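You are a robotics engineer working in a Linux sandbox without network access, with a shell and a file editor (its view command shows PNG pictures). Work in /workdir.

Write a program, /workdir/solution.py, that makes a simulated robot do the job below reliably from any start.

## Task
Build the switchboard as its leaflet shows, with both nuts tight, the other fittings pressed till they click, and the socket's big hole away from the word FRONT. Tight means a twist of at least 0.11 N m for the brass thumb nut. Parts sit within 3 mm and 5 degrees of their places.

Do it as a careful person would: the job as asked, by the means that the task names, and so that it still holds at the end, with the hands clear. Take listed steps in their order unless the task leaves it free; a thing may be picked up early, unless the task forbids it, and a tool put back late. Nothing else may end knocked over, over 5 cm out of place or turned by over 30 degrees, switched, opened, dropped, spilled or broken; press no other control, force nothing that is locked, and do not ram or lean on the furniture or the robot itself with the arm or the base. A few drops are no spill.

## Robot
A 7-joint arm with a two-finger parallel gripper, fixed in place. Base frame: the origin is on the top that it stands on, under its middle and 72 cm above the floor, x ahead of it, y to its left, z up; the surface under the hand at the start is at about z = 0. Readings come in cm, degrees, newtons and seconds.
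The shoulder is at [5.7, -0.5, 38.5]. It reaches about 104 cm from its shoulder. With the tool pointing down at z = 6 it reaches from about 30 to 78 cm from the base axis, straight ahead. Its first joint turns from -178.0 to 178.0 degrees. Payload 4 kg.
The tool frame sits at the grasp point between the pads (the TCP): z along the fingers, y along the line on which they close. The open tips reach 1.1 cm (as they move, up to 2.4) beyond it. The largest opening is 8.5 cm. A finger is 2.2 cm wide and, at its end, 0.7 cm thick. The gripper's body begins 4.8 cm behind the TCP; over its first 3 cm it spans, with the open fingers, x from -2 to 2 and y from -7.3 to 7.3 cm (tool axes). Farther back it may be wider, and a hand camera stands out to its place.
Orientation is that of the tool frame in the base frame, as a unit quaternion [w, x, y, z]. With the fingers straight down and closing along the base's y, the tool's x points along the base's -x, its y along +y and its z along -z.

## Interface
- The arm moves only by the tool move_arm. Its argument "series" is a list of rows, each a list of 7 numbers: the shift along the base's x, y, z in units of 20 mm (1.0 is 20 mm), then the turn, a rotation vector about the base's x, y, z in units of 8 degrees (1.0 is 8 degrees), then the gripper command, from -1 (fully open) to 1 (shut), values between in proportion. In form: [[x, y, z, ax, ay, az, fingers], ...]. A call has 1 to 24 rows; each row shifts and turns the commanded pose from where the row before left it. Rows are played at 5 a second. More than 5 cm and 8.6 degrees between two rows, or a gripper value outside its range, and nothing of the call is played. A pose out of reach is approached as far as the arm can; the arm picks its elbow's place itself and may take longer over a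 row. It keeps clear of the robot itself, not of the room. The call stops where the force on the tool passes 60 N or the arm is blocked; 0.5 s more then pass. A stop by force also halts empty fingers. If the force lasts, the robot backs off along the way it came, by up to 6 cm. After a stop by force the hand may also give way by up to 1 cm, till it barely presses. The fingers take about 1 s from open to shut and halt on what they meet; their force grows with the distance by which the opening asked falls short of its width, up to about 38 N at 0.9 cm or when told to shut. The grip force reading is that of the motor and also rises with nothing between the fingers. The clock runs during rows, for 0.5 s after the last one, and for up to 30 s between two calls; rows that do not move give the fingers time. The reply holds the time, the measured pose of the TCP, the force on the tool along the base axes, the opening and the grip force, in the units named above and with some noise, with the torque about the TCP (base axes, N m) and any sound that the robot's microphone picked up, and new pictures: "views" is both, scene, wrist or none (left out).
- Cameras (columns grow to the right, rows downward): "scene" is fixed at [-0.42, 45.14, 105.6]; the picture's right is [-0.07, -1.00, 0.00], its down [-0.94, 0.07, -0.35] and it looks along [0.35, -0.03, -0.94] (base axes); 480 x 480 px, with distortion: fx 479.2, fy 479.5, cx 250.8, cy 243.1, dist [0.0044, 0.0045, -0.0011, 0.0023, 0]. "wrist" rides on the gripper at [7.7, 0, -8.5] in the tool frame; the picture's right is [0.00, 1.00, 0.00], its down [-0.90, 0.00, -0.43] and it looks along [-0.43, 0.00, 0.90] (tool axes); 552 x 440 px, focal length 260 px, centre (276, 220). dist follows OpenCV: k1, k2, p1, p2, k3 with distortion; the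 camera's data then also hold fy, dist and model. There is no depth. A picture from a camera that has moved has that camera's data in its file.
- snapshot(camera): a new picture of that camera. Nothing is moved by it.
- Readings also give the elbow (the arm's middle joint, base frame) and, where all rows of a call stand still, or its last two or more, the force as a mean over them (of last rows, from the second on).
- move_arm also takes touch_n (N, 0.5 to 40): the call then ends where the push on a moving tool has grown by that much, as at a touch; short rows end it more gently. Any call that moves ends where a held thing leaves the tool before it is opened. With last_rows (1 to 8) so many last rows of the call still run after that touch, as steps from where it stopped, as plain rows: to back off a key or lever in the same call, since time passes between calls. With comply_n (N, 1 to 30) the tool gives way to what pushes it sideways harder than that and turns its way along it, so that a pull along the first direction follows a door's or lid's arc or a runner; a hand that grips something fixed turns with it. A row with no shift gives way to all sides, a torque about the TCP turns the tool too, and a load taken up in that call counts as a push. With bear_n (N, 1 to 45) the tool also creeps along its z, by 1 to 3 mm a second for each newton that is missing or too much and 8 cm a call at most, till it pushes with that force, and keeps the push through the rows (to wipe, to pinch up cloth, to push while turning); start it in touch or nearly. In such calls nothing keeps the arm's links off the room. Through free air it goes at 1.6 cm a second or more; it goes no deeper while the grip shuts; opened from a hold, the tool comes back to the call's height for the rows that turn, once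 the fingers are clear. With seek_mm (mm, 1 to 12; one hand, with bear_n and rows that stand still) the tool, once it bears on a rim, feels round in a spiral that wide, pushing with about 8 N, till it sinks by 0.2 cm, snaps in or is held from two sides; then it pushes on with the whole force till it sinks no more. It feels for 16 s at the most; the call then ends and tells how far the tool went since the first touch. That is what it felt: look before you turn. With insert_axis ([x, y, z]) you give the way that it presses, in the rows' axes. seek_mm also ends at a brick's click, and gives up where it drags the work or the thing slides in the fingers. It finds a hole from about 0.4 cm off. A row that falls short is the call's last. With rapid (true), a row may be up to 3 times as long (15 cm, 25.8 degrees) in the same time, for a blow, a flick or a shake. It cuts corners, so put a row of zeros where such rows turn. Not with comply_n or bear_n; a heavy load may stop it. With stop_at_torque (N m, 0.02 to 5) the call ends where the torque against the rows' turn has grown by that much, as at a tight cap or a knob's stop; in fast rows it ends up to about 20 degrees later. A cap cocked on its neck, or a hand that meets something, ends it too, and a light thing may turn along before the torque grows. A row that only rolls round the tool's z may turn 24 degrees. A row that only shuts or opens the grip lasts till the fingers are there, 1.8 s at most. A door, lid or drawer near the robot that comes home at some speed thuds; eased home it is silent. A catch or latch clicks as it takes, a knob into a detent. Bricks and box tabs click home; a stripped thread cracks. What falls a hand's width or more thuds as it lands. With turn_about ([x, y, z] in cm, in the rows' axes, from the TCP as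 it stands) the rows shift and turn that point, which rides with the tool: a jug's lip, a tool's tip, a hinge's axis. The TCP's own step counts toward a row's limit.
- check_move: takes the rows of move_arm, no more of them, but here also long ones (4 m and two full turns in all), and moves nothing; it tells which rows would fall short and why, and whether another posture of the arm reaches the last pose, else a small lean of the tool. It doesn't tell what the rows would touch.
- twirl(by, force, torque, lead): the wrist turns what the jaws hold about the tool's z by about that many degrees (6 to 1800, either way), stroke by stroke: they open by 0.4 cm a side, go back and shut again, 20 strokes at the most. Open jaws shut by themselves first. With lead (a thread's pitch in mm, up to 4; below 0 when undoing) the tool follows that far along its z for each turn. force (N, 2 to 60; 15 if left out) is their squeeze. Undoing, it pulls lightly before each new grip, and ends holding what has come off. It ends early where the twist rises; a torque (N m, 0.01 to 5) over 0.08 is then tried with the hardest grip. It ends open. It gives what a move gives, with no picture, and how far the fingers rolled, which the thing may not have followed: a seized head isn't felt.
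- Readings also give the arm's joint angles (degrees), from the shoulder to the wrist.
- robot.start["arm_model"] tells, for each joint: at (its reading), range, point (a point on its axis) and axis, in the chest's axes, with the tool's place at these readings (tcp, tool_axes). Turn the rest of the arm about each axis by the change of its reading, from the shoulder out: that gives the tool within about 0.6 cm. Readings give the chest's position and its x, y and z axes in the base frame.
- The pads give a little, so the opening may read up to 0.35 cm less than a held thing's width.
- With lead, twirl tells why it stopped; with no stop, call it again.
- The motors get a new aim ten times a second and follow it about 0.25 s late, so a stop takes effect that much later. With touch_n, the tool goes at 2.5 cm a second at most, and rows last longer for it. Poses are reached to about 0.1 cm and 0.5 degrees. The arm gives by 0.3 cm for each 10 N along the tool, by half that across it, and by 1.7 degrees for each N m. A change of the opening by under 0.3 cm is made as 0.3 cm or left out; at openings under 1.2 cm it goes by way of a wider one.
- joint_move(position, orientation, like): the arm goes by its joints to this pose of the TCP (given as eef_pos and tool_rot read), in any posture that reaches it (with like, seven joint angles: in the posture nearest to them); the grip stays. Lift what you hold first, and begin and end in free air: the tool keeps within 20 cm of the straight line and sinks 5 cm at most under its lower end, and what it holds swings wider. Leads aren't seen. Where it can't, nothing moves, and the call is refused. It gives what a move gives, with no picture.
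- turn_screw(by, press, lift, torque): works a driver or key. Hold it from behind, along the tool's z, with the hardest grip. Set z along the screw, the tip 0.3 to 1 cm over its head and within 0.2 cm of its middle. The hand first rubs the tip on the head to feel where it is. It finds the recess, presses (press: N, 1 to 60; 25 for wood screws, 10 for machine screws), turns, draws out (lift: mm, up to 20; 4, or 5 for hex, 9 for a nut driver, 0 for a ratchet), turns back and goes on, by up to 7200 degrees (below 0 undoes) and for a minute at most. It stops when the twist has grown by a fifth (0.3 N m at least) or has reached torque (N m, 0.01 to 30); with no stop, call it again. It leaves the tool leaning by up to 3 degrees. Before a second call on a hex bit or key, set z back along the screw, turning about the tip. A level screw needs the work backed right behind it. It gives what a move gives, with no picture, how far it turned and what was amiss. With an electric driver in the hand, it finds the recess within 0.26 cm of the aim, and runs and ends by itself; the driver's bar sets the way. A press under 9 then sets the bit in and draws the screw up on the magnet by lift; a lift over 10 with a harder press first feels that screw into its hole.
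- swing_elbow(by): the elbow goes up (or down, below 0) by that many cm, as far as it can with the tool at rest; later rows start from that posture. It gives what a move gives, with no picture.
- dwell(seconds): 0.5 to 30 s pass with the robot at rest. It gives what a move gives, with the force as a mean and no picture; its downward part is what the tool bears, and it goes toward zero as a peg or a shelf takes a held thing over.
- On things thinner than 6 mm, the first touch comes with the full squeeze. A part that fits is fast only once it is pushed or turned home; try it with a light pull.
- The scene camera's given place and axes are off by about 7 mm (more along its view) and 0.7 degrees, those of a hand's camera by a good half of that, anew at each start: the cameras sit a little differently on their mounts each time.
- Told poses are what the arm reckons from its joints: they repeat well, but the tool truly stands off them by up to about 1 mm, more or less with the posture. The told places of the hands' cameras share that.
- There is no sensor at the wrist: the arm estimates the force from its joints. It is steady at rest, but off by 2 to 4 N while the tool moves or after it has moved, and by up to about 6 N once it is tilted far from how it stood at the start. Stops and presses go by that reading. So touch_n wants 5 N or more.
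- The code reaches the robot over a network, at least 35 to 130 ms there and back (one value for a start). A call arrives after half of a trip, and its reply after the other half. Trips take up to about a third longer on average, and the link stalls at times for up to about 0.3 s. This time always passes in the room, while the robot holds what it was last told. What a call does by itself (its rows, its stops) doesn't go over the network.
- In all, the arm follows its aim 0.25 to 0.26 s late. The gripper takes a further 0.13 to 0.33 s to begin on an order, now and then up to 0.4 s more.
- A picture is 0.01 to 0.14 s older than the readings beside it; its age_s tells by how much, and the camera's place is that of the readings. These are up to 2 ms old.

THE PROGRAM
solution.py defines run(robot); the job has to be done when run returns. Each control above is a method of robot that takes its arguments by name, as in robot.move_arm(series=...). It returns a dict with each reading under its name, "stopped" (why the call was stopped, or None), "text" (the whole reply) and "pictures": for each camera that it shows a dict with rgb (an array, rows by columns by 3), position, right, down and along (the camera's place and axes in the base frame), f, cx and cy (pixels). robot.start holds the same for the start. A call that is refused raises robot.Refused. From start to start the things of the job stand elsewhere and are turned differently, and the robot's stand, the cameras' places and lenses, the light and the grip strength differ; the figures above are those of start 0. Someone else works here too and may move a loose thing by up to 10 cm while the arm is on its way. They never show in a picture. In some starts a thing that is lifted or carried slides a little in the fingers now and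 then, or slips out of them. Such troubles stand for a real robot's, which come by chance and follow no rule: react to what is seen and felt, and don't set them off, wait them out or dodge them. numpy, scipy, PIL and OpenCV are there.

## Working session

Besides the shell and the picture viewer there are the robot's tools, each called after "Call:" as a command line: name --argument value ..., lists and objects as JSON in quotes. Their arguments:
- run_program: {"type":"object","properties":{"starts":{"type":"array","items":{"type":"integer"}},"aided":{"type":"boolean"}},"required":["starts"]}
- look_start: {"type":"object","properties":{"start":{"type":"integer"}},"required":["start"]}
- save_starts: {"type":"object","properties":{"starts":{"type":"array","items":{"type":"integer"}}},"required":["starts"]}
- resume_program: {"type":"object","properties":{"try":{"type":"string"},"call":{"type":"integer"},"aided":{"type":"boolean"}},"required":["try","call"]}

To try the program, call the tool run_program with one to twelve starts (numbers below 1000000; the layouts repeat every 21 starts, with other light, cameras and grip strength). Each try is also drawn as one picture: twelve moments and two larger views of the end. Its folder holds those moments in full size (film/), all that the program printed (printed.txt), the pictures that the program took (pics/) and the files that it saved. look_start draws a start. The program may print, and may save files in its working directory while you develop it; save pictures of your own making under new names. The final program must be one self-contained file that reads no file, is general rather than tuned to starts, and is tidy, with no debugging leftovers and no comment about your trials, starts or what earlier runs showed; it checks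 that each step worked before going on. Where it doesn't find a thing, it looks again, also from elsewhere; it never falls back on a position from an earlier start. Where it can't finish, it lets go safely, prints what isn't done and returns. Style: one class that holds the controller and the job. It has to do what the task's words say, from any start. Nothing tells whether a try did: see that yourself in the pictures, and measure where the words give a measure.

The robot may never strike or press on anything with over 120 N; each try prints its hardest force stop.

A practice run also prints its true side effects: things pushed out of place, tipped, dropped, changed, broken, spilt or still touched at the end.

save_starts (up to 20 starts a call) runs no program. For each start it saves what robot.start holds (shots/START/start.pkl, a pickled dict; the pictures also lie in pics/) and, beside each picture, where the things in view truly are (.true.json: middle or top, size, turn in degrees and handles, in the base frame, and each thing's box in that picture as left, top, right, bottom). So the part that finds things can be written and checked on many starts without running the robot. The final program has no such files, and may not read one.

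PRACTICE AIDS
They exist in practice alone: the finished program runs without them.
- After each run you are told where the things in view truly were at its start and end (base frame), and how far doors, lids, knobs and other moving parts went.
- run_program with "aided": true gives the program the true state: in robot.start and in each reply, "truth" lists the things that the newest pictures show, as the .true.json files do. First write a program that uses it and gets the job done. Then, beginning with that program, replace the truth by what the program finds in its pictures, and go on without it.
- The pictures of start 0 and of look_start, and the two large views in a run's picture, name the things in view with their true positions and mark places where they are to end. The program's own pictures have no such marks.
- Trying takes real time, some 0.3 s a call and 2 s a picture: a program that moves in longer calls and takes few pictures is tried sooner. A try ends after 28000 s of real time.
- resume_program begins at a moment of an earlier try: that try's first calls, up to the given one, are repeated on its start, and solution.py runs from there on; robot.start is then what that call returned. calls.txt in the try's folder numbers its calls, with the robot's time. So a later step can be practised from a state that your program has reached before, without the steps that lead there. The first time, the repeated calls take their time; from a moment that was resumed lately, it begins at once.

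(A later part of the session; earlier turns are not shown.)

```bash
cd /workdir && wc -l src/*.py && cat src/a_geometry.py src/b_shapes.py src/c_robot.py
```

```text
   65 src/a_geometry.py
  108 src/b_shapes.py
   27 src/c_robot.py
  320 src/d_vision.py
  131 src/e_search.py
  651 total
"""Builds the switchboard as its leaflet shows.

Lengths are in cm, angles in degrees, and poses are 4 x 4 matrices in the robot's base frame.
A part's frame has its origin in the middle of its underside, x along the board (to the right as
seen from FRONT), y away from FRONT and z up.
"""
from functools import lru_cache
from itertools import product
from types import SimpleNamespace

import cv2
import numpy as np
from scipy.optimize import least_squares
from scipy.spatial import cKDTree
from scipy.spatial.transform import Rotation
from scipy.special import expit

# ---------------------------------------------------------------------------------------------
# Poses

X, Y, Z = np.eye(3)
inv = np.linalg.inv
norm = np.linalg.norm


def pose(rotation=np.eye(3), position=(0, 0, 0)):
    matrix = np.eye(4)
    matrix[:3, :3], matrix[:3, 3] = rotation, position
    return matrix


def turn(vector):
    """The rotation matrix of a rotation vector."""
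    return cv2.Rodrigues(np.radians(np.asarray(vector, float)))[0]


def turn_between(start, end):
    """The rotation vector, in the outer frame, that leads from one pose to another."""
    return Rotation.from_matrix(end[:3, :3] @ start[:3, :3].T).as_rotvec(degrees=True)


def level(x, y, z=0., yaw=0.):
    return pose(turn(Z * yaw), (x, y, z))


def nudge(change):
    """The pose of three shifts and a rotation vector."""
    return pose(turn(change[3:6]), change[:3])


def shifted(frame, offset):
    return pose(frame[:3, :3], frame[:3, 3] + offset)


def apply(frame, points):
    return np.asarray(points) @ frame[:3, :3].T + frame[:3, 3]


def bearing(vector):
    return np.degrees(np.arctan2(vector[1], vector[0]))


def wrap(angle):
    return (angle + 180) % 360 - 180


# ---------------------------------------------------------------------------------------------
# The shapes of the parts: stacks of upright prisms with a colour each

WOOD, WHITE, DARK, GREY, ORANGE, RED, BRASS, BROWN, ANY = range(9)
SLOT = 2.35
FLOOR, RIM, GRID_TOP, STUD_TOP, FACE_TOP = 1.65, 5.6, 6.4, 7.4, 7.8
STUD_X = 12.4
BODY = 2.2


def block(length, width, bottom, top, colour, x=0., y=0.):
    corners = np.array([[-1, -1], [1, -1], [1, 1], [-1, 1]]) * [length / 2, width / 2] + [x, y]
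    return SimpleNamespace(outline=corners, bottom=bottom, top=top, colour=colour)


def disc(diameter, bottom, top, colour, x=0., y=0.):
    sides = 16 if diameter > 1 else 8
    angles = (np.arange(sides) + .5) * 2 * np.pi / sides
    corners = np.c_[np.cos(angles), np.sin(angles)] * diameter / 2 / np.cos(np.pi / sides) ** .7 + [x, y]
    return SimpleNamespace(outline=corners, bottom=bottom, top=top, colour=colour)


def frame_of(length, width, window_length, window_width, bottom, top, colour):
    rail, end = (width - window_width) / 2, (length - window_length) / 2
    return ([block(end, width, bottom, top, colour, x=side * (length - end) / 2) for side in (-1, 1)]
            + [block(window_length, rail, bottom, top, colour, y=side * (width - rail) / 2) for side in (-1, 1)])


def module(slots, colour=WHITE):
    return [block(slots * SLOT - .3, 4., 0, BODY, DARK), block(slots * SLOT - .05 * slots, 4.5, BODY, 3.6, colour)]


def inside(points, low, high):
    return ((points[:, None] > low) & (points[:, None] < high)).all(2).any(1)


def build_shape(solids):
    """The faces, short pieces of edge and bounding boxes of a list of prisms; flat ones are marks."""
    faces, pieces, low, high = [], [], [], []
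    for index, solid in enumerate(solids):
        count = len(solid.outline)
        lower, upper = (np.c_[solid.outline, np.full(count, z)] for z in (solid.bottom, solid.top))
        normals = np.cross(np.roll(upper, -1, 0) - upper, Z)
        normals /= norm(normals, axis=1, keepdims=True)
        low.append(lower.min(0))
        high.append(upper.max(0))
        edges = []
        for i, j in zip(range(count), np.roll(range(count), -1)):
            if solid.top == solid.bottom:
                edges.append((upper[i], upper[j], Z, Z, False))
                continue
            faces.append((np.array([lower[i], lower[j], upper[j], upper[i]]), normals[i], index))
            edges += [(upper[i], upper[j], Z, normals[i], False), (lower[i], lower[j], -Z, normals[i], False),
                      (lower[j], upper[j], normals[i], normals[j], count > 4)]
        faces += [(upper, Z, index)] + [(lower, -Z, index)] * (solid.top > solid.bottom)
        for start, end, first, second, smooth in edges:
            length = norm(end - start)
            cuts = np.linspace(0, 1, 1 + int(np.ceil(length / (.8 if length < 6 else 1.5))))
            along = start + (end - start) * (cuts if count > 4 else .06 + .88 * cuts)[:, None]
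            pieces += [(a, b, first, second, smooth, index) for a, b in zip(along, along[1:])]
    low, high = np.array(low), np.array(high)
    start, end, first, second, smooth, owner = map(np.array, zip(*pieces))
    boxy = np.array([len(solid.outline) == 4 for solid in solids])
    covered = [inside((start + end) / 2 + .03 * way, low[boxy], high[boxy])
               for way in (first - second, second - first, first + second)]
    keep = ~(covered[0] | covered[1]) | covered[2]
    return SimpleNamespace(
        normals=np.array([face[1] for face in faces]), face_owner=np.array([face[2] for face in faces]),
        face_start=np.cumsum([0] + [len(face[0]) for face in faces]), low=low, high=high, boxy=boxy, colours=np.array([solid.colour for solid in solids]),
        start=start[keep], end=end[keep], first=first[keep], second=second[keep], smooth=smooth[keep],
        owner=owner[keep], middle=(low.min(0) + high.max(0)) / 2, size=high.max(0) - low.min(0),
        corners=np.vstack([face[0] for face in faces]))


SOLIDS = {
    'base': [block(32, 8.4, 0, 1.2, ANY), block(21.9, 4.8, 1.2, FLOOR, WHITE),
             *frame_of(28.2, 5.6, 21.9, 4.8, 1.2, RIM, WHITE),
             *[disc(.42, RIM, STUD_TOP, ANY, x=x) for x in (-STUD_X, STUD_X)]],
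    'grid': [*frame_of(28, 5.5, 9 * SLOT - .24, 4.06, 0, .8, GREY),
             *[block(.24, 4.06, 0, .8, GREY, x=(bar - 4.5) * SLOT) for bar in (1, 2, 3, 5, 6, 8)],
             *[disc(.6, .8, .8, DARK, x=x) for x in (-STUD_X, STUD_X)]],
    'cover': frame_of(28.6, 5.8, 21.26, 4.68, 0, 1.3, BROWN),
    'terminal': [block(5.4, 2.2, 0, 1.5, ORANGE),
                 *[disc(.65, 1.5, 1.5, BRASS, x, y) for x in (-1.8, 0, 1.8) for y in (-.52, .52)]],
    'nut': [disc(2.08, 0, .9, BRASS), disc(.52, .9, .9, DARK)],
    'rocker': [*module(1), block(1.85, 3.8, 3.6, 3.82, WHITE)],
    'indicator': [*module(1), block(1.4, 2.9, 3.6, 3.78, RED)],
    'charger': module(1, DARK),
    'regulator': [*module(2), disc(.55, 3.6, 4.7, ANY),
                  *[disc(.24, 3.6, 3.6, DARK, 1.87 * np.cos(a), 1.87 * np.sin(a)) for a in np.arange(8) * np.pi / 4]],
    'socket': [*module(2), disc(.72, 3.6, 3.6, DARK, 0, 1.1), *[disc(.55, 3.6, 3.6, DARK, x, -.7) for x in (-.95, .95)]],
    'knob': [disc(2.8, 0, 1.5, GREY)],
}
SHAPES = {kind: build_shape(solids) for kind, solids in SOLIDS.items()}
ROUND = ('nut', 'knob')
LONG = ('base', 'grid', 'cover')
NARROW = ('rocker', 'indicator', 'charger')
WIDE = ('regulator', 'socket')


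@lru_cache(None)
def resting(kind, tilt):
    """The pose in which a part, tilted by this rotation vector, lies on the table with its middle over the origin."""
    frame = pose(turn(tilt))
    middle = apply(frame, SHAPES[kind].middle)
    return shifted(frame, [-middle[0], -middle[1], -apply(frame, SHAPES[kind].corners)[:, 2].min()])


# ---------------------------------------------------------------------------------------------
# The arm and the hand

SHOULDER = np.array([6., 0., 38.48])
UPPER_ARM, FOREARM, HAND = 42.08, 31.44, 30.95
OPEN = 8.53
CAMERA = np.array([7.7, 0., -8.5])


def tip_reach(opening):
    """How far the finger tips lie beyond the tool frame."""
    return np.sqrt(5.75 ** 2 - (3.7 - (OPEN - opening) / 2) ** 2) - 3.3


def tool_axes(heading, pitch=0.):
    """The hand with its camera side towards a heading, its fingers lifted that way by the pitch."""
    return turn(Z * heading) @ turn(-Y * pitch) @ np.diag([1., -1., -1.])


def finger_pieces(opening):
    """Half thickness and outline (y, z in the tool frame) of a finger's pad, its back and its links."""
    y, z = opening / 2, tip_reach(opening)
    return [(1.1, [(y, z), (y + .7, z), (y + .7, z - 3.75), (y, z - 3.75)]),
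            (.8, [(y + .7, z - .4), (y + 1.3, z - 1.2), (y + 1.4, z - 3.4), (y + 2.9, z - 4.5), (y + .2, z - 4.5)]),
            (1.5, [(y + .2, z - 4.1), (y + 3.1, z - 4.6), (max(y + 3.1, 6.), -6.), (6.8, -8.5), (.7, -7.7)])]
```

```bash
cd /workdir && cat src/d_vision.py
```

```text
# ---------------------------------------------------------------------------------------------
# Colours. A pixel is described by log green, log red/green and log green/blue, each less the
# table's value. Every row is one look of a material: its share, mean and spread.

LOOKS = np.array([
    (WOOD, .60, 0, 0, 0, .25, .03, .09), (WOOD, .25, -.5, .04, .1, .35, .05, .13),
    (WOOD, .05, -1.2, .12, .1, .4, .08, .2), (WOOD, .10, .15, -.03, -.15, .15, .03, .08),
    (WHITE, .6, .42, -.21, -.57, .17, .03, .07), (WHITE, .25, -.1, -.16, -.45, .3, .04, .1),
    (WHITE, .15, -.4, -.1, -.28, .35, .04, .1),
    (DARK, .5, -.75, -.21, -.6, .3, .04, .09), (DARK, .5, -1.4, -.13, -.45, .4, .09, .18),
    (GREY, .7, .05, -.24, -.63, .22, .035, .07), (GREY, .3, -.8, -.15, -.45, .4, .06, .14),
    (ORANGE, .6, 0, .33, .55, .3, .08, .3), (ORANGE, .4, -.7, .52, .75, .35, .12, .3),
    (RED, 1., -1.1, .8, -.2, .6, .35, .4),
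    (BRASS, .55, -.2, .06, .7, .35, .06, .22), (BRASS, .25, -1, .25, .7, .4, .1, .3),
    (BRASS, .2, .6, -.15, .2, .15, .1, .35),
    (BROWN, .65, -.35, .04, -.3, .25, .06, .1), (BROWN, .35, -1.1, .15, -.2, .4, .09, .15),
])
TONE_LOW, TONE_STEP, TONE_COUNT = np.array([-2.6, -.45, -1.]), np.array([.1, .02, .04]), np.array([38, 80, 60])


def colour_tables():
    """For each tone: the evidence for each colour against the background, and the chance that it is not the table."""
    tones = (TONE_LOW + TONE_STEP * np.indices(TONE_COUNT).reshape(3, -1).T).astype(np.float32)
    density = np.full((ANY, len(tones)), .003, np.float32)
    for colour, share, *look in LOOKS:
        mean, spread = np.array(look[:3]), np.array(look[3:])
        density[int(colour)] += share * np.exp(-.5 * (((tones - mean) / spread) ** 2).sum(1)) / spread.prod() / 15.7
    other = .25 * density[1:].mean(0)
    background = .75 * density[WOOD] + other
    foreign = other / background
    evidence = np.clip(np.log(density / background), -2, 2) / 2
    evidence[WOOD] = -.6 * foreign
    return np.vstack([evidence, 0 * foreign]).astype(np.float32), foreign.astype(np.float32)


EVIDENCE, FOREIGN = colour_tables()


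def table_tone(tones, guess=None):
    """The tone of the table's wood among a picture's pixels."""
    tones = tones[::4, ::4].reshape(-1, 3)
    if guess is None:
        warm = tones[(tones[:, 2] > .45) & (tones[:, 1] > .08) & (tones[:, 0] > 4)]
        guess = np.median(warm if len(warm) else tones, 0)
    for _ in range(3):
        near = tones[(np.abs(tones - guess) < (.6, .05, .15)).all(1)]
        if len(near) > 600:
            guess = np.array([np.percentile(near[:, 0], 60), *np.median(near[:, 1:], 0)])
    return guess


def tones_of(rgb):
    red, green, blue = cv2.split(np.log(cv2.GaussianBlur(rgb.astype(np.float32), (0, 0), .6) + 6))
    return cv2.merge([green, red - green, green - blue])


# ---------------------------------------------------------------------------------------------
# Pictures


def develop(shot, tool, opening, lens, wood):
    """Prepares a picture of the hand's camera for measuring."""
    left, _, right = np.linalg.svd(np.array([shot['right'], shot['down'], shot['along']]).T)
    rgb = np.asarray(shot['rgb'])
    tones = tones_of(rgb)
    wood = table_tone(tones, wood)
    steps = np.clip(np.rint((tones - (wood + TONE_LOW).astype(np.float32)) / TONE_STEP.astype(np.float32)),
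                    0, TONE_COUNT - 1).astype(np.int32)
    picture = SimpleNamespace(
        rgb=rgb, wood=wood, tool=tool, opening=opening, told=pose(left @ right, shot['position']),
        focal=shot['f'], centre=np.array([shot['cx'], shot['cy']]) - .5,
        tone=(steps[..., 0] * TONE_COUNT[1] + steps[..., 1]) * TONE_COUNT[2] + steps[..., 2])
    mount(picture, lens)
    return picture


def mount(picture, lens):
    """Corrects the camera's told place by its measured offset, and masks the fingers."""
    picture.camera = picture.told @ lens
    picture.inverse = inv(picture.camera)
    hand = np.zeros(picture.tone.shape, np.uint8)
    for (half, outline), side in product(finger_pieces(picture.opening), (-1, 1)):
        corners = apply(picture.tool, [(x, side * y, z) for x in (-half, half) for y, z in outline])
        cv2.fillConvexPoly(hand, cv2.convexHull(subpixels(project(picture, corners))), 1, shift=4)
    hand[-16:] = 1
    picture.clear = cv2.dilate(hand, np.ones((5, 5), np.uint8)) == 0


def project(picture, points):
    local = apply(picture.inverse, points)
    return local[..., :2] / np.maximum(local[..., 2:], .5) * picture.focal + picture.centre


def scale_at(picture, point):
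    """Pixels per cm at a point."""
    return picture.focal / max(apply(picture.inverse, point)[2], .5)


def sample(image, pixels, outside=0., method=cv2.INTER_LINEAR):
    """An image's values at an array of pixels with two leading axes."""
    return cv2.remap(image, pixels.astype(np.float32), None, method, borderValue=outside)


def in_view(picture, points, margin=0):
    pixels = np.rint(project(picture, points)).astype(int)
    size = np.array(picture.clear.shape[::-1])
    within = ((pixels >= margin) & (pixels < size - margin)).all(-1) & (apply(picture.inverse, points)[..., 2] > 3)
    pixels = np.clip(pixels, 0, size - 1)
    return within & picture.clear[pixels[..., 1], pixels[..., 0]]


def subpixels(pixels):
    return np.rint(np.clip(pixels, -3e4, 3e4) * 16).astype(np.int32)


def paint(image, picture, thing, origin=(0, 0), zoom=1.):
    """Draws a thing's colour numbers into an image whose corner lies at a pixel of the picture."""
    shape = thing.shape
    eye = (picture.camera[:3, 3] - thing.pose[:3, 3]) @ thing.pose[:3, :3]
    depth = np.maximum(shape.low[:, 2] - eye[2], eye[2] - shape.high[:, 2])[shape.face_owner]
    pixels = subpixels((project(picture, apply(thing.pose, shape.corners)) - origin + .5) * zoom - .5)
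    facing = ((eye - shape.corners[shape.face_start[:-1]]) * shape.normals).sum(1) > 0
    order = np.lexsort((shape.normals[:, 2], -depth))
    for face in order[facing[order]]:
        cv2.fillConvexPoly(image, pixels[shape.face_start[face]:shape.face_start[face + 1]],
                           int(shape.colours[shape.face_owner[face]]), shift=4)
    return image


def window(picture, things, margin, zoom):
    """A magnified window on some things: its corner in the picture and, for each of its pixels, the picture's pixel."""
    pixels = project(picture, np.vstack([apply(thing.pose, thing.shape.corners) for thing in things]))
    low = np.clip(pixels.min(0) - margin, -60, 600)
    size = np.ceil((np.clip(pixels.max(0) + margin, low + 2, 620) - low) * zoom).astype(int)
    return low, np.dstack(np.meshgrid(*[(np.arange(n) + .5) / zoom - .5 for n in size])) + low


def unexplained(picture, things, margin=2):
    """The pixels that show neither the fingers nor one of these things."""
    image = np.zeros(picture.clear.shape, np.uint8)
    for thing in things:
        if (apply(picture.inverse @ thing.pose, thing.shape.corners)[:, 2] > 2).all():
            paint(image, picture, thing)
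    return picture.clear & (cv2.dilate(image, np.ones((2 * margin + 1,) * 2, np.uint8)) == 0)


def new_thing(kind, frame):
    return SimpleNamespace(kind=kind, shape=SHAPES[kind], pose=frame)


def middle_of(thing):
    return apply(thing.pose, thing.shape.middle)


# ---------------------------------------------------------------------------------------------
# Matching a part's colours to pictures


def match(pictures, masks, guesses, radius):
    """Slides each guessed thing over the table, up to a radius, to where its colours fit the pictures best.

    All guesses lie at about one place. They come back best first.
    """
    centre = middle_of(guesses[0])
    span = np.linspace(-radius, radius, 2 * int(radius / .24) + 1)
    offsets = np.array([(x, y, 0) for x in span for y in span if np.hypot(x, y) < 1.1 * radius])
    totals = np.zeros((len(guesses), len(offsets)), np.float32)
    for picture, mask in zip(pictures, masks):
        scale = scale_at(picture, centre)
        zoom = 5 / scale
        low, lookup = window(picture, guesses[::len(guesses) // 12 + 1], .8 * scale, zoom)
        images = np.array([paint(np.zeros(lookup.shape[:2], np.uint8), picture, guess, low, zoom) for guess in guesses])
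        near = np.array([cv2.dilate(image, np.ones((5, 5), np.uint8)) > 0 for image in images])
        slides = project(picture, centre + offsets) - project(picture, centre)
        for colour in range(ANY):
            chosen = (images == colour) & near
            used = chosen.any(0)
            if used.any():
                patches = sample(EVIDENCE[colour][picture.tone] * mask, lookup[used] + slides[:, None])
                totals += chosen[:, used].astype(np.float32) @ patches.T
    for guess, total in zip(guesses, totals):
        guess.pose, guess.score = shifted(guess.pose, offsets[total.argmax()]), total.max()
    return sorted(guesses, key=lambda guess: -guess.score)


def appraise(pictures, masks, thing):
    """Rates how well a thing's colours fit the pictures.

    score: the evidence in square cm; quality: its mean over the thing; sight: the share of the
    thing in view; crowding: the share of its surroundings that is neither table nor explained.
    """
    score = area = whole = rim_score = rim_area = 0
    for picture, mask in zip(pictures, masks):
        scale = scale_at(picture, middle_of(thing))
        low, lookup = window(picture, [thing], .6 * scale, 12 / scale)
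        image = paint(np.zeros(lookup.shape[:2], np.uint8), picture, thing, low, 12 / scale)
        tone = sample(picture.tone.astype(np.float32), lookup, method=cv2.INTER_NEAREST).astype(int)
        shown = sample(mask.astype(np.uint8), lookup, method=cv2.INTER_NEAREST) > 0
        rim = (cv2.dilate(image, np.ones((11, 11), np.uint8)) > 0) & (image == 0) & shown
        own = (image > 0) & (image != ANY)
        score += EVIDENCE[image[own & shown], tone[own & shown]].sum()
        area += (own & shown).sum()
        whole += own.sum()
        rim_score += FOREIGN[tone[rim]].sum()
        rim_area += rim.sum()
    thing.score, thing.quality = (score - .6 * rim_score) / 144 / len(pictures), score / (area + 1)
    thing.sight, thing.crowding = area / (whole + 1), rim_score / (rim_area + 1)
    return thing


def brightness(picture, points):
    """The log brightness at some points; NaN at those out of view."""
    values = sample(picture.rgb, project(picture, points)[None])[0, :, 1]
    return np.where(in_view(picture, points), np.log(values + 6.), np.nan)


# ---------------------------------------------------------------------------------------------
# Fitting a part's edges to pictures


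def hidden(points, eye, thing, skip=None):
    """Which points a thing's boxes hide from an eye; each point's own box may be skipped."""
    frame, shape = inv(thing.pose), thing.shape
    start = apply(frame, points)[:, None]
    ray = apply(frame, eye) - start + 1e-9
    margin = np.where(shape.boxy, .015, .08 * (shape.high - shape.low)[:, 0])[:, None] * [1, 1, 0] + [0, 0, .015]
    near, far = (shape.low + margin - start) / ray, (shape.high - margin - start) / ray
    enter, leave = np.minimum(near, far).max(2), np.maximum(near, far).min(2)
    hit = (leave > np.maximum(enter, 0)) & (enter < 1) & (shape.high[:, 2] > shape.low[:, 2])
    if skip is not None:
        hit[np.arange(len(points)), skip] = False
    return hit.any(1)


def find_edges(picture, thing, others, reach):
    """Looks up to some pixels across each visible piece of a thing's edges for the edge in the picture.

    Returns the pieces' middles in the thing's frame, the pixels found, the directions across and weights.
    """
    shape, eye = thing.shape, picture.camera[:3, 3]
    middle = (shape.start + shape.end) / 2
    ray = apply(inv(thing.pose), eye) - middle
    first, second = (ray * shape.first).sum(1) > 0, (ray * shape.second).sum(1) > 0
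    points = apply(thing.pose, middle)
    use = np.where(shape.smooth, first != second, first | second) & in_view(picture, points, 5)
    use[use] = ~hidden(points[use], eye, thing, shape.owner[use])
    for other in others:
        use[use] = ~hidden(points[use], eye, other)
    start, end = (project(picture, apply(thing.pose, ends[use])) for ends in (shape.start, shape.end))
    if not len(start):
        return np.zeros((0, 3)), start, start, np.zeros(0)
    along = end - start
    length = norm(along, axis=1) + 1e-9
    across = along[:, ::-1] * [-1, 1] / length[:, None]
    steps = np.arange(-reach - 1, reach + 1.01, .5)
    pixels = (start[:, None, None] + np.linspace(.1, .9, 5)[:, None, None] * along[:, None, None]
              + steps[:, None] * across[:, None, None]).reshape(-1, len(steps), 2)
    profile = sample(picture.rgb, pixels, method=cv2.INTER_CUBIC).reshape(len(start), 5, -1, 3).mean(1)
    profile = profile @ np.array([[.3, .5, .2], [1.2, -1.2, 0], [0, 1.2, -1.2]]).T * 120 / np.exp(picture.wood[0])
    slope = norm(profile[:, 2:] - profile[:, :-2], axis=2)
    steps = steps[2:-2]
    peak = (slope[:, 1:-1] >= slope[:, :-2]) & (slope[:, 1:-1] > slope[:, 2:])
    centre = project(picture, points[use])
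    inner = project(picture, apply(thing.pose, (shape.low + shape.high)[shape.owner[use]] / 2)) - centre
    inward = np.sign((inner * across).sum(1))[:, None]
    beside = np.rint(centre[:, None] + (steps + 1.5 * inward)[..., None] * across[:, None]).astype(int)
    beside = np.clip(beside, 0, np.array(picture.tone.shape[::-1]) - 1)
    own = EVIDENCE[shape.colours[shape.owner[use]][:, None], picture.tone[beside[..., 1], beside[..., 0]]]
    merit = peak * np.sqrt(slope[:, 1:-1]) * np.exp(-(steps / reach) ** 2) * (1.6 + own)
    rows, best = np.arange(len(start)), merit.argmax(1)
    before, top, after = (slope[rows, best + k] for k in range(3))
    offset = steps[best] + np.clip(.25 * (before - after) / np.minimum(before - 2 * top + after, -1e-6), -.5, .5)
    weight = np.clip((top - 3) / 15, 0, 1) * (merit.max(1) > 0) * np.minimum(length / 6, 1)
    return middle[use], centre + offset[:, None] * across, across, weight


def fit_edges(pictures, things, spread, others=(), axes=np.eye(3), reaches=(4, 3, 2, 2), lens=None):
    """Moves things till their edges lie on those of the pictures.

    spread: how far they are expected to be off, as shifts and turns along some axes. Given a lens,
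    the camera's offset is fitted along with them, and returned.
    """
    count = 6 * len(things)
    stiffness = 1 / np.r_[np.tile(spread, len(things)), [1e-6] * 6 if lens is None else [.6] * 3 + [1.] * 3] ** 2
    moved = np.zeros(count + 6)
    for reach in reaches:
        found = [(picture, index, find_edges(picture, thing, [*others, *things[:index], *things[index + 1:]], reach))
                 for picture in pictures for index, thing in enumerate(things)]
        for _ in range(3):
            hessian, gradient = np.diag(stiffness), stiffness * moved
            agreeing, total = np.zeros((2, len(things)))
            for picture, index, (local, pixels, across, weight) in found:
                points = apply(things[index].pose, local)
                seen = apply(picture.inverse, points)
                miss = ((project(picture, points) - pixels) * across).sum(1)
                slope = np.c_[across, -(across * seen[:, :2]).sum(1) / seen[:, 2]] * picture.focal / seen[:, 2:]
                push = slope @ picture.camera[:3, :3].T
                jacobian = np.zeros((len(miss), count + 6))
                jacobian[:, 6 * index:6 * index + 6] = np.c_[
                    push @ axes, np.radians(np.cross(points - middle_of(things[index]), push)) @ axes]
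                jacobian[:, count:] = -np.c_[slope, np.radians(np.cross(seen, slope))]
                trust = weight / (1 + (miss / max(.5, reach / 4)) ** 2)
                hessian += jacobian.T @ (jacobian * trust[:, None])
                gradient += jacobian.T @ (trust * miss)
                agreeing[index] += (weight * (np.abs(miss) < 1)).sum()
                total[index] += np.minimum(1, weight + .3).sum()
            step = -np.linalg.solve(hessian, gradient)
            moved += step
            for index, thing in enumerate(things):
                pivot, change = pose(axes, middle_of(thing)), nudge(step[6 * index:6 * index + 6])
                thing.pose = pivot @ change @ inv(pivot) @ thing.pose
                thing.agreement = agreeing[index] / (total[index] + 1)
            if lens is not None:
                lens = lens @ nudge(step[count:])
                for picture in pictures:
                    picture.camera = picture.told @ lens
                    picture.inverse = inv(picture.camera)
    return lens
```

```bash
cd /workdir && cat src/e_search.py dev.py t2.py x/lib.py
```

```text
# ---------------------------------------------------------------------------------------------
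# Searching the table

ON_TABLE = (1., 1., .02, .1, .1, 10.)
UPRIGHT = (0, 0, 0)
ON_SIDE = (0, 87, 0)


def plan_view(pictures, layers, centre, radius, height, cell, method=cv2.INTER_LINEAR):
    """Samples each picture's layer on a level square grid; NaN where the picture doesn't show it."""
    span = np.arange(-radius, radius + cell / 2, cell, dtype=np.float32)
    points = np.dstack([*np.meshgrid(span + centre[0], span + centre[1]), np.full((len(span),) * 2, height)])
    return points, np.array([sample(layer.astype(np.float32), project(picture, points), np.nan, method)
                             for picture, layer in zip(pictures, layers)])


def mean_known(values):
    known = ~np.isnan(values)
    return np.where(known, values, 0).sum(0) / np.maximum(known.sum(0), 1)


def best_views(pictures, masks, point, count=3):
    """The pictures, with their masks, that show a point from nearest."""
    near = [(scale_at(picture, point) * in_view(picture, point + 2.5 * np.array([X, -X, Y, -Y, 0 * Z])).mean() ** 2
             * -(point - picture.camera[:3, 3])[2] / norm(point - picture.camera[:3, 3]) ** 2, index)
            for index, picture in enumerate(pictures)]
    near = sorted(near, reverse=True)
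    chosen = [index for merit, index in near[:count] if merit > .25 * near[0][0]]
    return [pictures[index] for index in chosen], [masks[index] for index in chosen]


def find_long(kind, pictures, others, centre, radius, lift=0.):
    """Finds the base, the grid or the cover lying level at some height."""
    shape, cell = SHAPES[kind], .5
    colour = {'base': WHITE, 'grid': GREY, 'cover': BROWN}[kind]
    solids = np.flatnonzero(shape.colours == colour)
    masks = [unexplained(picture, others) for picture in pictures]
    layers = [np.where(mask, EVIDENCE[colour][picture.tone], np.nan) for picture, mask in zip(pictures, masks)]
    points, views = plan_view(pictures, layers, centre, radius + 16, lift + shape.high[solids, 2].max(), cell)
    evidence = mean_known(views).astype(np.float32)
    span = np.arange(-32, 32.1, 1 / 3) * cell
    local = np.dstack(np.meshgrid(span, span)).reshape(-1, 2)
    own = inside(local, shape.low[solids, :2] - 1e-3, shape.high[solids, :2] + 1e-3)
    around = inside(local, shape.low[solids, :2] - 1.5, shape.high[solids, :2] + 1.5) & ~own
    pattern = (own / own.sum() - around / around.sum()).reshape(len(span), -1).astype(np.float32)
    peaks = []
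    for yaw in range(0, 180, 4):
        turned = cv2.warpAffine(pattern, cv2.getRotationMatrix2D((96, 96), -yaw, 1), pattern.shape)
        fit = cv2.matchTemplate(evidence, cv2.blur(turned, (3, 3))[::3, ::3].copy(), cv2.TM_CCORR)
        peaks.append((fit.max(), yaw, *points[32:, 32:][np.unravel_index(fit.argmax(), fit.shape)][:2]))
    _, yaw, x, y = max(peaks)
    pictures, masks = best_views(pictures, masks, np.array([x, y, lift]), 4)
    if not pictures:
        return None
    flips = (0, 180) if kind == 'grid' else (0,)
    thing = match(pictures, masks, [new_thing(kind, level(x, y, lift, yaw + flip + change))
                                    for flip in flips for change in (-3, -1.5, 0, 1.5, 3)], 1.2)[0]
    fit_edges(pictures, [thing], ON_TABLE, others)
    return appraise(pictures, masks, thing)


def find_spots(pictures, masks, centre, radius, lift=0.):
    """The middles of small patches that are not table in any picture and have table round them."""
    cell = .3
    layers = [np.where(mask, FOREIGN[picture.tone], np.nan) for picture, mask in zip(pictures, masks)]
    points, views = plan_view(pictures, layers, centre, radius + 6, lift + .8, cell)
    least = np.fmin.reduce(views, 0)
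    solid = np.nan_to_num(least + mean_known(views)).astype(np.float32) / 2
    distance = norm(np.indices((37, 37)) - 18, axis=0) * cell
    ring = ((distance > 4.2) & (distance < 5.4)).astype(np.float32)
    blob = cv2.GaussianBlur(solid, (0, 0), 2) + cv2.GaussianBlur(solid, (0, 0), 5)
    bare = cv2.filter2D(np.where(np.isnan(least), .5, 1 - least).astype(np.float32), -1, ring / ring.sum())
    peaks = (blob == cv2.dilate(blob, np.ones((11, 11), np.uint8))) & (blob > .5) & (bare > .5)
    return [point for point in points[peaks] if norm(point[:2] - centre[:2]) <= radius]


def poses_to_try(kind, tumbled):
    """The tilts in which a part can lie, each with the turns about the vertical that look different."""
    half, full = range(0, 180, 15), range(0, 360, 15)
    if kind in ROUND:
        return [(UPRIGHT, [0])] + [((90, 0, 0), full)] * tumbled + [((180, 0, 0), [0])] * (tumbled and kind == 'knob')
    if kind in NARROW:
        return [(ON_SIDE, full), (UPRIGHT, half)] + [((84, 0, 0), full), ((180, 0, 0), half)] * tumbled
    upright = {'terminal': half, 'regulator': range(0, 90, 15), 'socket': full}[kind]
    side = 90 if kind == 'terminal' else 85
    return [(UPRIGHT, upright)] + [((side, 0, 0), full), ((0, side, 0), full), ((180, 0, 0), half)] * tumbled


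def read_face(pictures, thing):
    """Tells an upright socket, and which way it faces, from the regulator by its three holes."""
    holes = np.array([(0, 1.1, 3.6), (-.95, -.7, 3.6), (.95, -.7, 3.6)])
    face = np.array([(x, y, 3.6) for x in np.linspace(-1.8, 1.8, 7) for y in np.linspace(-1.8, 1.8, 7)])
    turns = [thing.pose @ level(0, 0, 0, yaw) for yaw in (0, 90, 180, 270)]
    plain = [np.median(np.nan_to_num(brightness(picture, apply(thing.pose, face)), nan=5)) for picture in pictures]
    depth = [mean_known(np.array([tone - brightness(picture, apply(frame, holes))
                                  for picture, tone in zip(pictures, plain)])).min() for frame in turns]
    if max(depth) > .3:
        return new_thing('socket', turns[int(np.argmax(depth))])
    return new_thing('regulator', thing.pose)


def identify(pictures, masks, others, point, kinds, tumbled=False, lift=0.):
    """Tells which of some kinds of part lies at a point, and how; None if none does."""
    pictures, masks = best_views(pictures, masks, point)
    if not pictures:
        return None
    _, (tones,) = plan_view(pictures[:1], [np.where(masks[0], pictures[0].tone, 0)], point, 2.6, point[2], .2,
                            cv2.INTER_NEAREST)
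    present = (EVIDENCE[:, np.nan_to_num(tones).astype(int)] > .4).sum((1, 2)) * .04 > .6
    guesses = [new_thing(kind, level(*point[:2], lift, yaw) @ resting(kind, tilt))
               for kind in kinds if present[SHAPES[kind].colours[int(kind in NARROW + WIDE and not tumbled)]]
               for tilt, yaws in poses_to_try(kind, tumbled) for yaw in yaws]
    if not guesses:
        return None
    guesses = match(pictures[:2], masks, guesses, 2.)
    if appraise(pictures, masks, guesses[0]).quality < .1 or guesses[0].crowding > .5:
        return None
    finalists = []
    for guess in guesses[:16]:
        if len(finalists) < 5 and not any(guess.kind == other.kind and norm(guess.pose[:3, 2] - other.pose[:3, 2]) < .4
                                          for other in finalists):
            finalists.append(guess)
    for index, guess in enumerate(finalists):
        fit_edges(pictures, [guess], ON_TABLE, others, reaches=(3, 2, 2))
        if guess.kind in WIDE and guess.pose[2, 2] > .9:
            guess = finalists[index] = read_face(pictures, guess)
            fit_edges(pictures, [guess], ON_TABLE, others, reaches=(2,))
        appraise(pictures, masks, guess)
    return max(finalists, key=lambda guess: guess.score * (guess.agreement + 1.))

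import os,pickle,glob,time,sys
os.environ['OPENBLAS_NUM_THREADS']='1'
exec(''.join(open('/workdir/src/'+f).read() for f in sorted(os.listdir('/workdir/src')) if f[0] in 'abcdef' and f.endswith('.py')))
cv2.setNumThreads(1)
np.set_printoptions(precision=2,suppress=True,linewidth=170)
def tool_of(o):
    q=o['tool_rot']; return pose(Rotation.from_quat([*q[1:],q[0]]).as_matrix(),o['eef_pos'])
def pic(o,lens=np.eye(4),wood=None): return develop(o['pictures']['wrist'],tool_of(o),o['grip_width'],lens,wood)
NAMES={'switchboard base':'base','grid frame':'grid','terminal block':'terminal','brass thumb nut':'nut','rocker module':'rocker','fan regulator module':'regulator','red indicator module':'indicator','socket module':'socket','black charger module':'charger','cover plate':'cover','regulator knob':'knob'}
def truth(L):
    T={}
    for o in L:
        for t in o.get('truth',[]):
            if t['name'] in NAMES:
                k=NAMES[t['name']]; T[(k,round(t['centre'][0]),round(t['centre'][1]))]=new_thing(k,level(*t['centre'][:2],0,t['yaw'])@resting(k,(0,-t['tilt'],0)))
    return list(T.values())
def overlay(P,things,k=2,col=(0,255,0)):
    im=cv2.resize(P.rgb[...,::-1],None,fx=k,fy=k,interpolation=cv2.INTER_CUBIC)
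    for t in things:
        loc,px,ac,w=find_edges(P,t,[u for u in things if u is not t],2)
        if not len(loc): continue
        c=project(P,apply(t.pose,loc))
        for p,a,ww in zip(c,ac,w):
            d=a[::-1]*[-1,1]*1.2; cv2.line(im,*[tuple(np.rint(((p+s*d+.5)*k-.5)*16).astype(int)) for s in (-1,1)],col if ww>.2 else (0,0,255),1,cv2.LINE_AA,4)
        m=(project(P,middle_of(t))*k).astype(int); cv2.putText(im,t.kind[:4],(m[0]+12*k,m[1]-8*k),0,.45,(0,255,255))
    return im
def yaw(t):
    R=t.pose[:3,:3]; return bearing(R[:,0]) if abs(R[2,2])>.7 else bearing(R[:,2])
def desc(t): return f"{t.kind} {middle_of(t)} y{yaw(t):.1f} up{t.pose[2,:3]} "+' '.join(f'{k[:2]}{getattr(t,k):.2f}' for k in ('score','quality','sight','crowding','agreement') if hasattr(t,k))
from dev import *
def conf(t): return min(t.quality,.6)+t.agreement-t.crowding
for st in sys.argv[1:]:
    f=glob.glob(f'runs/00[789]_start{st}/log.pkl')[0]
    L=pickle.load(open(f,'rb')); T=truth(L); t0=time.time()
    wood=table_tone(np.vstack([tones_of(o['pictures']['wrist']['rgb'])[::2,::2] for o in L[1:9]]))
    P=[pic(o,wood=wood) for o in L[1:9]]; t1=time.time()
    things=[]
    for k in LONG:
        things.append(find_long(k,P,things,np.array([25,10,0]),60))
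    lens=fit_edges(P,things,ON_TABLE,lens=np.eye(4),reaches=(5,4,3,2,2))
    for p in P: mount(p,lens)
    masks=[unexplained(p,things) for p in P]
    S=find_spots(P,masks,np.array([6,0,0]),95)
    big=list(things)
    for s in S:
        t=identify(P,masks,big,s,[k for k in SHAPES if k not in LONG])
        if t: things.append(t)
    print('==',st,'time %.1f'%(time.time()-t0),len(S),len(T),'lens',lens[:3,3],turn_between(np.eye(4),lens)); good=[]
    for t in things:
        u=min(T,key=lambda u:norm(middle_of(u)-middle_of(t))); d=norm(middle_of(u)-middle_of(t)); e=wrap(yaw(u)-yaw(t))
        sym={'nut':1,'knob':1,'base':180,'cover':180,'terminal':180,'regulator':90}.get(u.kind,360); e=(e+sym/2)%sym-sym/2
        if d<2.5:
            bad=u.kind!=t.kind or d>.45 or abs(e)>4
            if bad or conf(t)<.8: print('  ','BAD' if bad else 'low',desc(t),f'<- {u.kind} {d:.2f} {e:.0f}')
            if not bad: good.append((t.kind,t.pose))
        elif conf(t)>.65: print('   FALSE',desc(t))
    for u in T:
        if min(norm(middle_of(u)-middle_of(t)) for t in things)>2.5: print('   MISSED',desc(u))
    pickle.dump((f,lens,wood,good),open(f'v/fit{st}.pkl','wb'))
    ims=[overlay(p,things,1) for p in P]+[P[0].rgb*0]
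    cv2.imwrite(f'v/s{st}.png',np.vstack([np.hstack(ims[i:i+3]) for i in (0,3,6)]))
import pickle
import numpy as np
from scipy.spatial.transform import Rotation as Rot
np.set_printoptions(precision=2,suppress=True,linewidth=160)
def turn(axis,deg):
    a=np.asarray(axis,float); return Rot.from_rotvec(a/np.linalg.norm(a)*np.radians(deg)).as_matrix()
X,Y,Z=np.eye(3); S=np.array([6,0,38.48]); HAND=30.95; CAM=np.array([7.7,0,-8.5]); UP=np.diag([1.,-1,-1])
def pose(R,p):
    T=np.eye(4);T[:3,:3]=R;T[:3,3]=p;return T
def flat(x,y,yaw,z=0): return pose(turn(Z,yaw),[x,y,z])
def shift(T,d):
    U=T.copy();U[:3,3]+=d;return U
def up(T,h): return shift(T,[0,0,h])
def reach(w): return 1.1+np.sqrt(5.75**2-(3.7-(8.53-w)/2)**2)-4.4
def grasp(tip,head,w,pitch=0):
    R=turn(Z,head)@turn(Y,-pitch)@UP; return pose(R,np.array(tip,float)-R[:,2]*reach(w))
def polar(T):
    W=T[:3,3]-HAND*T[:3,2]-S; az=np.degrees(np.arctan2(W[1],W[0])); R=turn(Z,-az)@T[:3,:3]
    ax=np.cross(-Z,R[:,2]); n=np.linalg.norm(ax); sw=ax/max(n,1e-9)*np.arctan2(n,-R[2,2])
    F=Rot.from_rotvec(-sw).as_matrix()@R
    return np.array([az,np.hypot(*W[:2]),T[2,3],sw[0],sw[1],np.degrees(np.arctan2(F[1,0],F[0,0]))])
def unpolar(c):
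    A=turn(Z,c[0]); R=A@Rot.from_rotvec([c[3],c[4],0]).as_matrix()@turn(Z,c[5])@UP
    p=S+A[:,0]*c[1]+HAND*R[:,2]; p[2]=c[2]; return pose(R,p)
def meas(o):
    q=o['tool_rot']; return pose(Rot.from_quat([*q[1:],q[0]]).as_matrix(),o['eef_pos'])
STD=('t:','eef_pos','tool_rot','ft_force','mean force','moment','grip_width','finger_force','joint','elbow','chest')
class A:
    def __init__(s,r,w=None):
        s.r=r; s.o=r.start; s.T=meas(s.o); s.w=8.53 if w is None else w; s.log=[('start',s.o)]; s.n=0
    def extra(s): return ' | '.join(l for l in s.o['text'].split('\n') if not l.startswith(STD))
    def say(s,tag):
        o=s.o; M=meas(o); print(f"{s.n} {tag}: p{M[:3,3]} err{M[:3,3]-s.T[:3,3]} F{o.get('mean force',o['ft_force'])} M{o['moment']} w{o['grip_width']} ff{o['finger_force']} {s.extra()}")
    def call(s,name,**k):
        s.o=getattr(s.r,name)(**k); s.n+=1
        if s.o.get('pictures'): s.log.append((s.n,s.o))
        return s.o
    def go(s,path,w=None,hold=0,views=None,step=4.8,ang=8.4,tag=None,**k):
        if w is not None: s.w=w
        g=float(np.clip(1-s.w/4.265,-1,1)); rows=[]
        if isinstance(path,np.ndarray): path=[path]
        for U in path:
            d=U[:3,3]-s.T[:3,3]; v=np.degrees(Rot.from_matrix(U[:3,:3]@s.T[:3,:3].T).as_rotvec()); n=int(np.ceil(max(np.linalg.norm(d)/step,np.linalg.norm(v)/ang,1e-6)))
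            rows+=[[*map(float,d/n/2),*map(float,v/n/8),g]]*n; s.T=U
        rows+=[[0,0,0,0,0,0,g]]*hold
        ok=True
        while rows and ok:
            o=s.call('move_arm',series=rows[:24],**k,**({'views':views} if views and len(rows)<=24 else {})); rows=rows[24:]
            ok=not(o['stopped'] or 'out of reach' in o['text'])
            if (s.extra() and rows and ok): s.say('..')
        if tag or s.extra(): s.say(tag)
        if not ok or 'bear_n' in k or 'comply_n' in k: s.T=meas(o)
        return ok
    def grip(s,w,tag=None,views=None): return s.go([],w=w,hold=3,tag=tag,views=views)
    def arc(s,U,z=None,**k):
        a,b=polar(s.T),polar(U); path=[]
        if z is not None:
            a[2]=max(z,a[2]); b[2]=max(z,b[2]); path=[unpolar(a)]
        n=int(max(abs(a[0]-b[0])/4,abs(a[5]-b[5]+a[0]-b[0])/7,abs(a[1]-b[1])/4,np.hypot(*(a[3:5]-b[3:5]))/.12,1))+1
        return s.go(path+[unpolar(a+(b-a)*i/n) for i in range(1,n+1)]+[U],**k)
    def look(s,views='wrist',tag=None): s.go([],hold=3,views=views,tag=tag)
    def pick(s,G,w,z=16,pre=None):
        s.arc(up(G,5),z=z,w=min(8.53,w+2.4) if pre is None else pre,hold=2,views='wrist'); s.go(G,step=1.5,touch_n=10,hold=2); s.grip(0,'grip',views='wrist'); s.go(up(G,5),step=1.5,hold=2,views='wrist',tag='lifted')
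    def put(s,G,w,z=16):
        s.arc(up(G,2),z=z); s.go(up(G,.4),hold=2); s.go(up(G,-.3),step=.07,touch_n=6,tag='down'); s.go([],hold=3,tag='rest'); s.grip(min(8.53,w+2),views='wrist'); s.go(shift(s.T,-s.T[:3,2]*5+[0,0,2]),step=2,hold=2,views='wrist')
    def save(s): pickle.dump(s.log,open('log.pkl','wb'))
B0=flat(29.54,35.43,-88.39)
```

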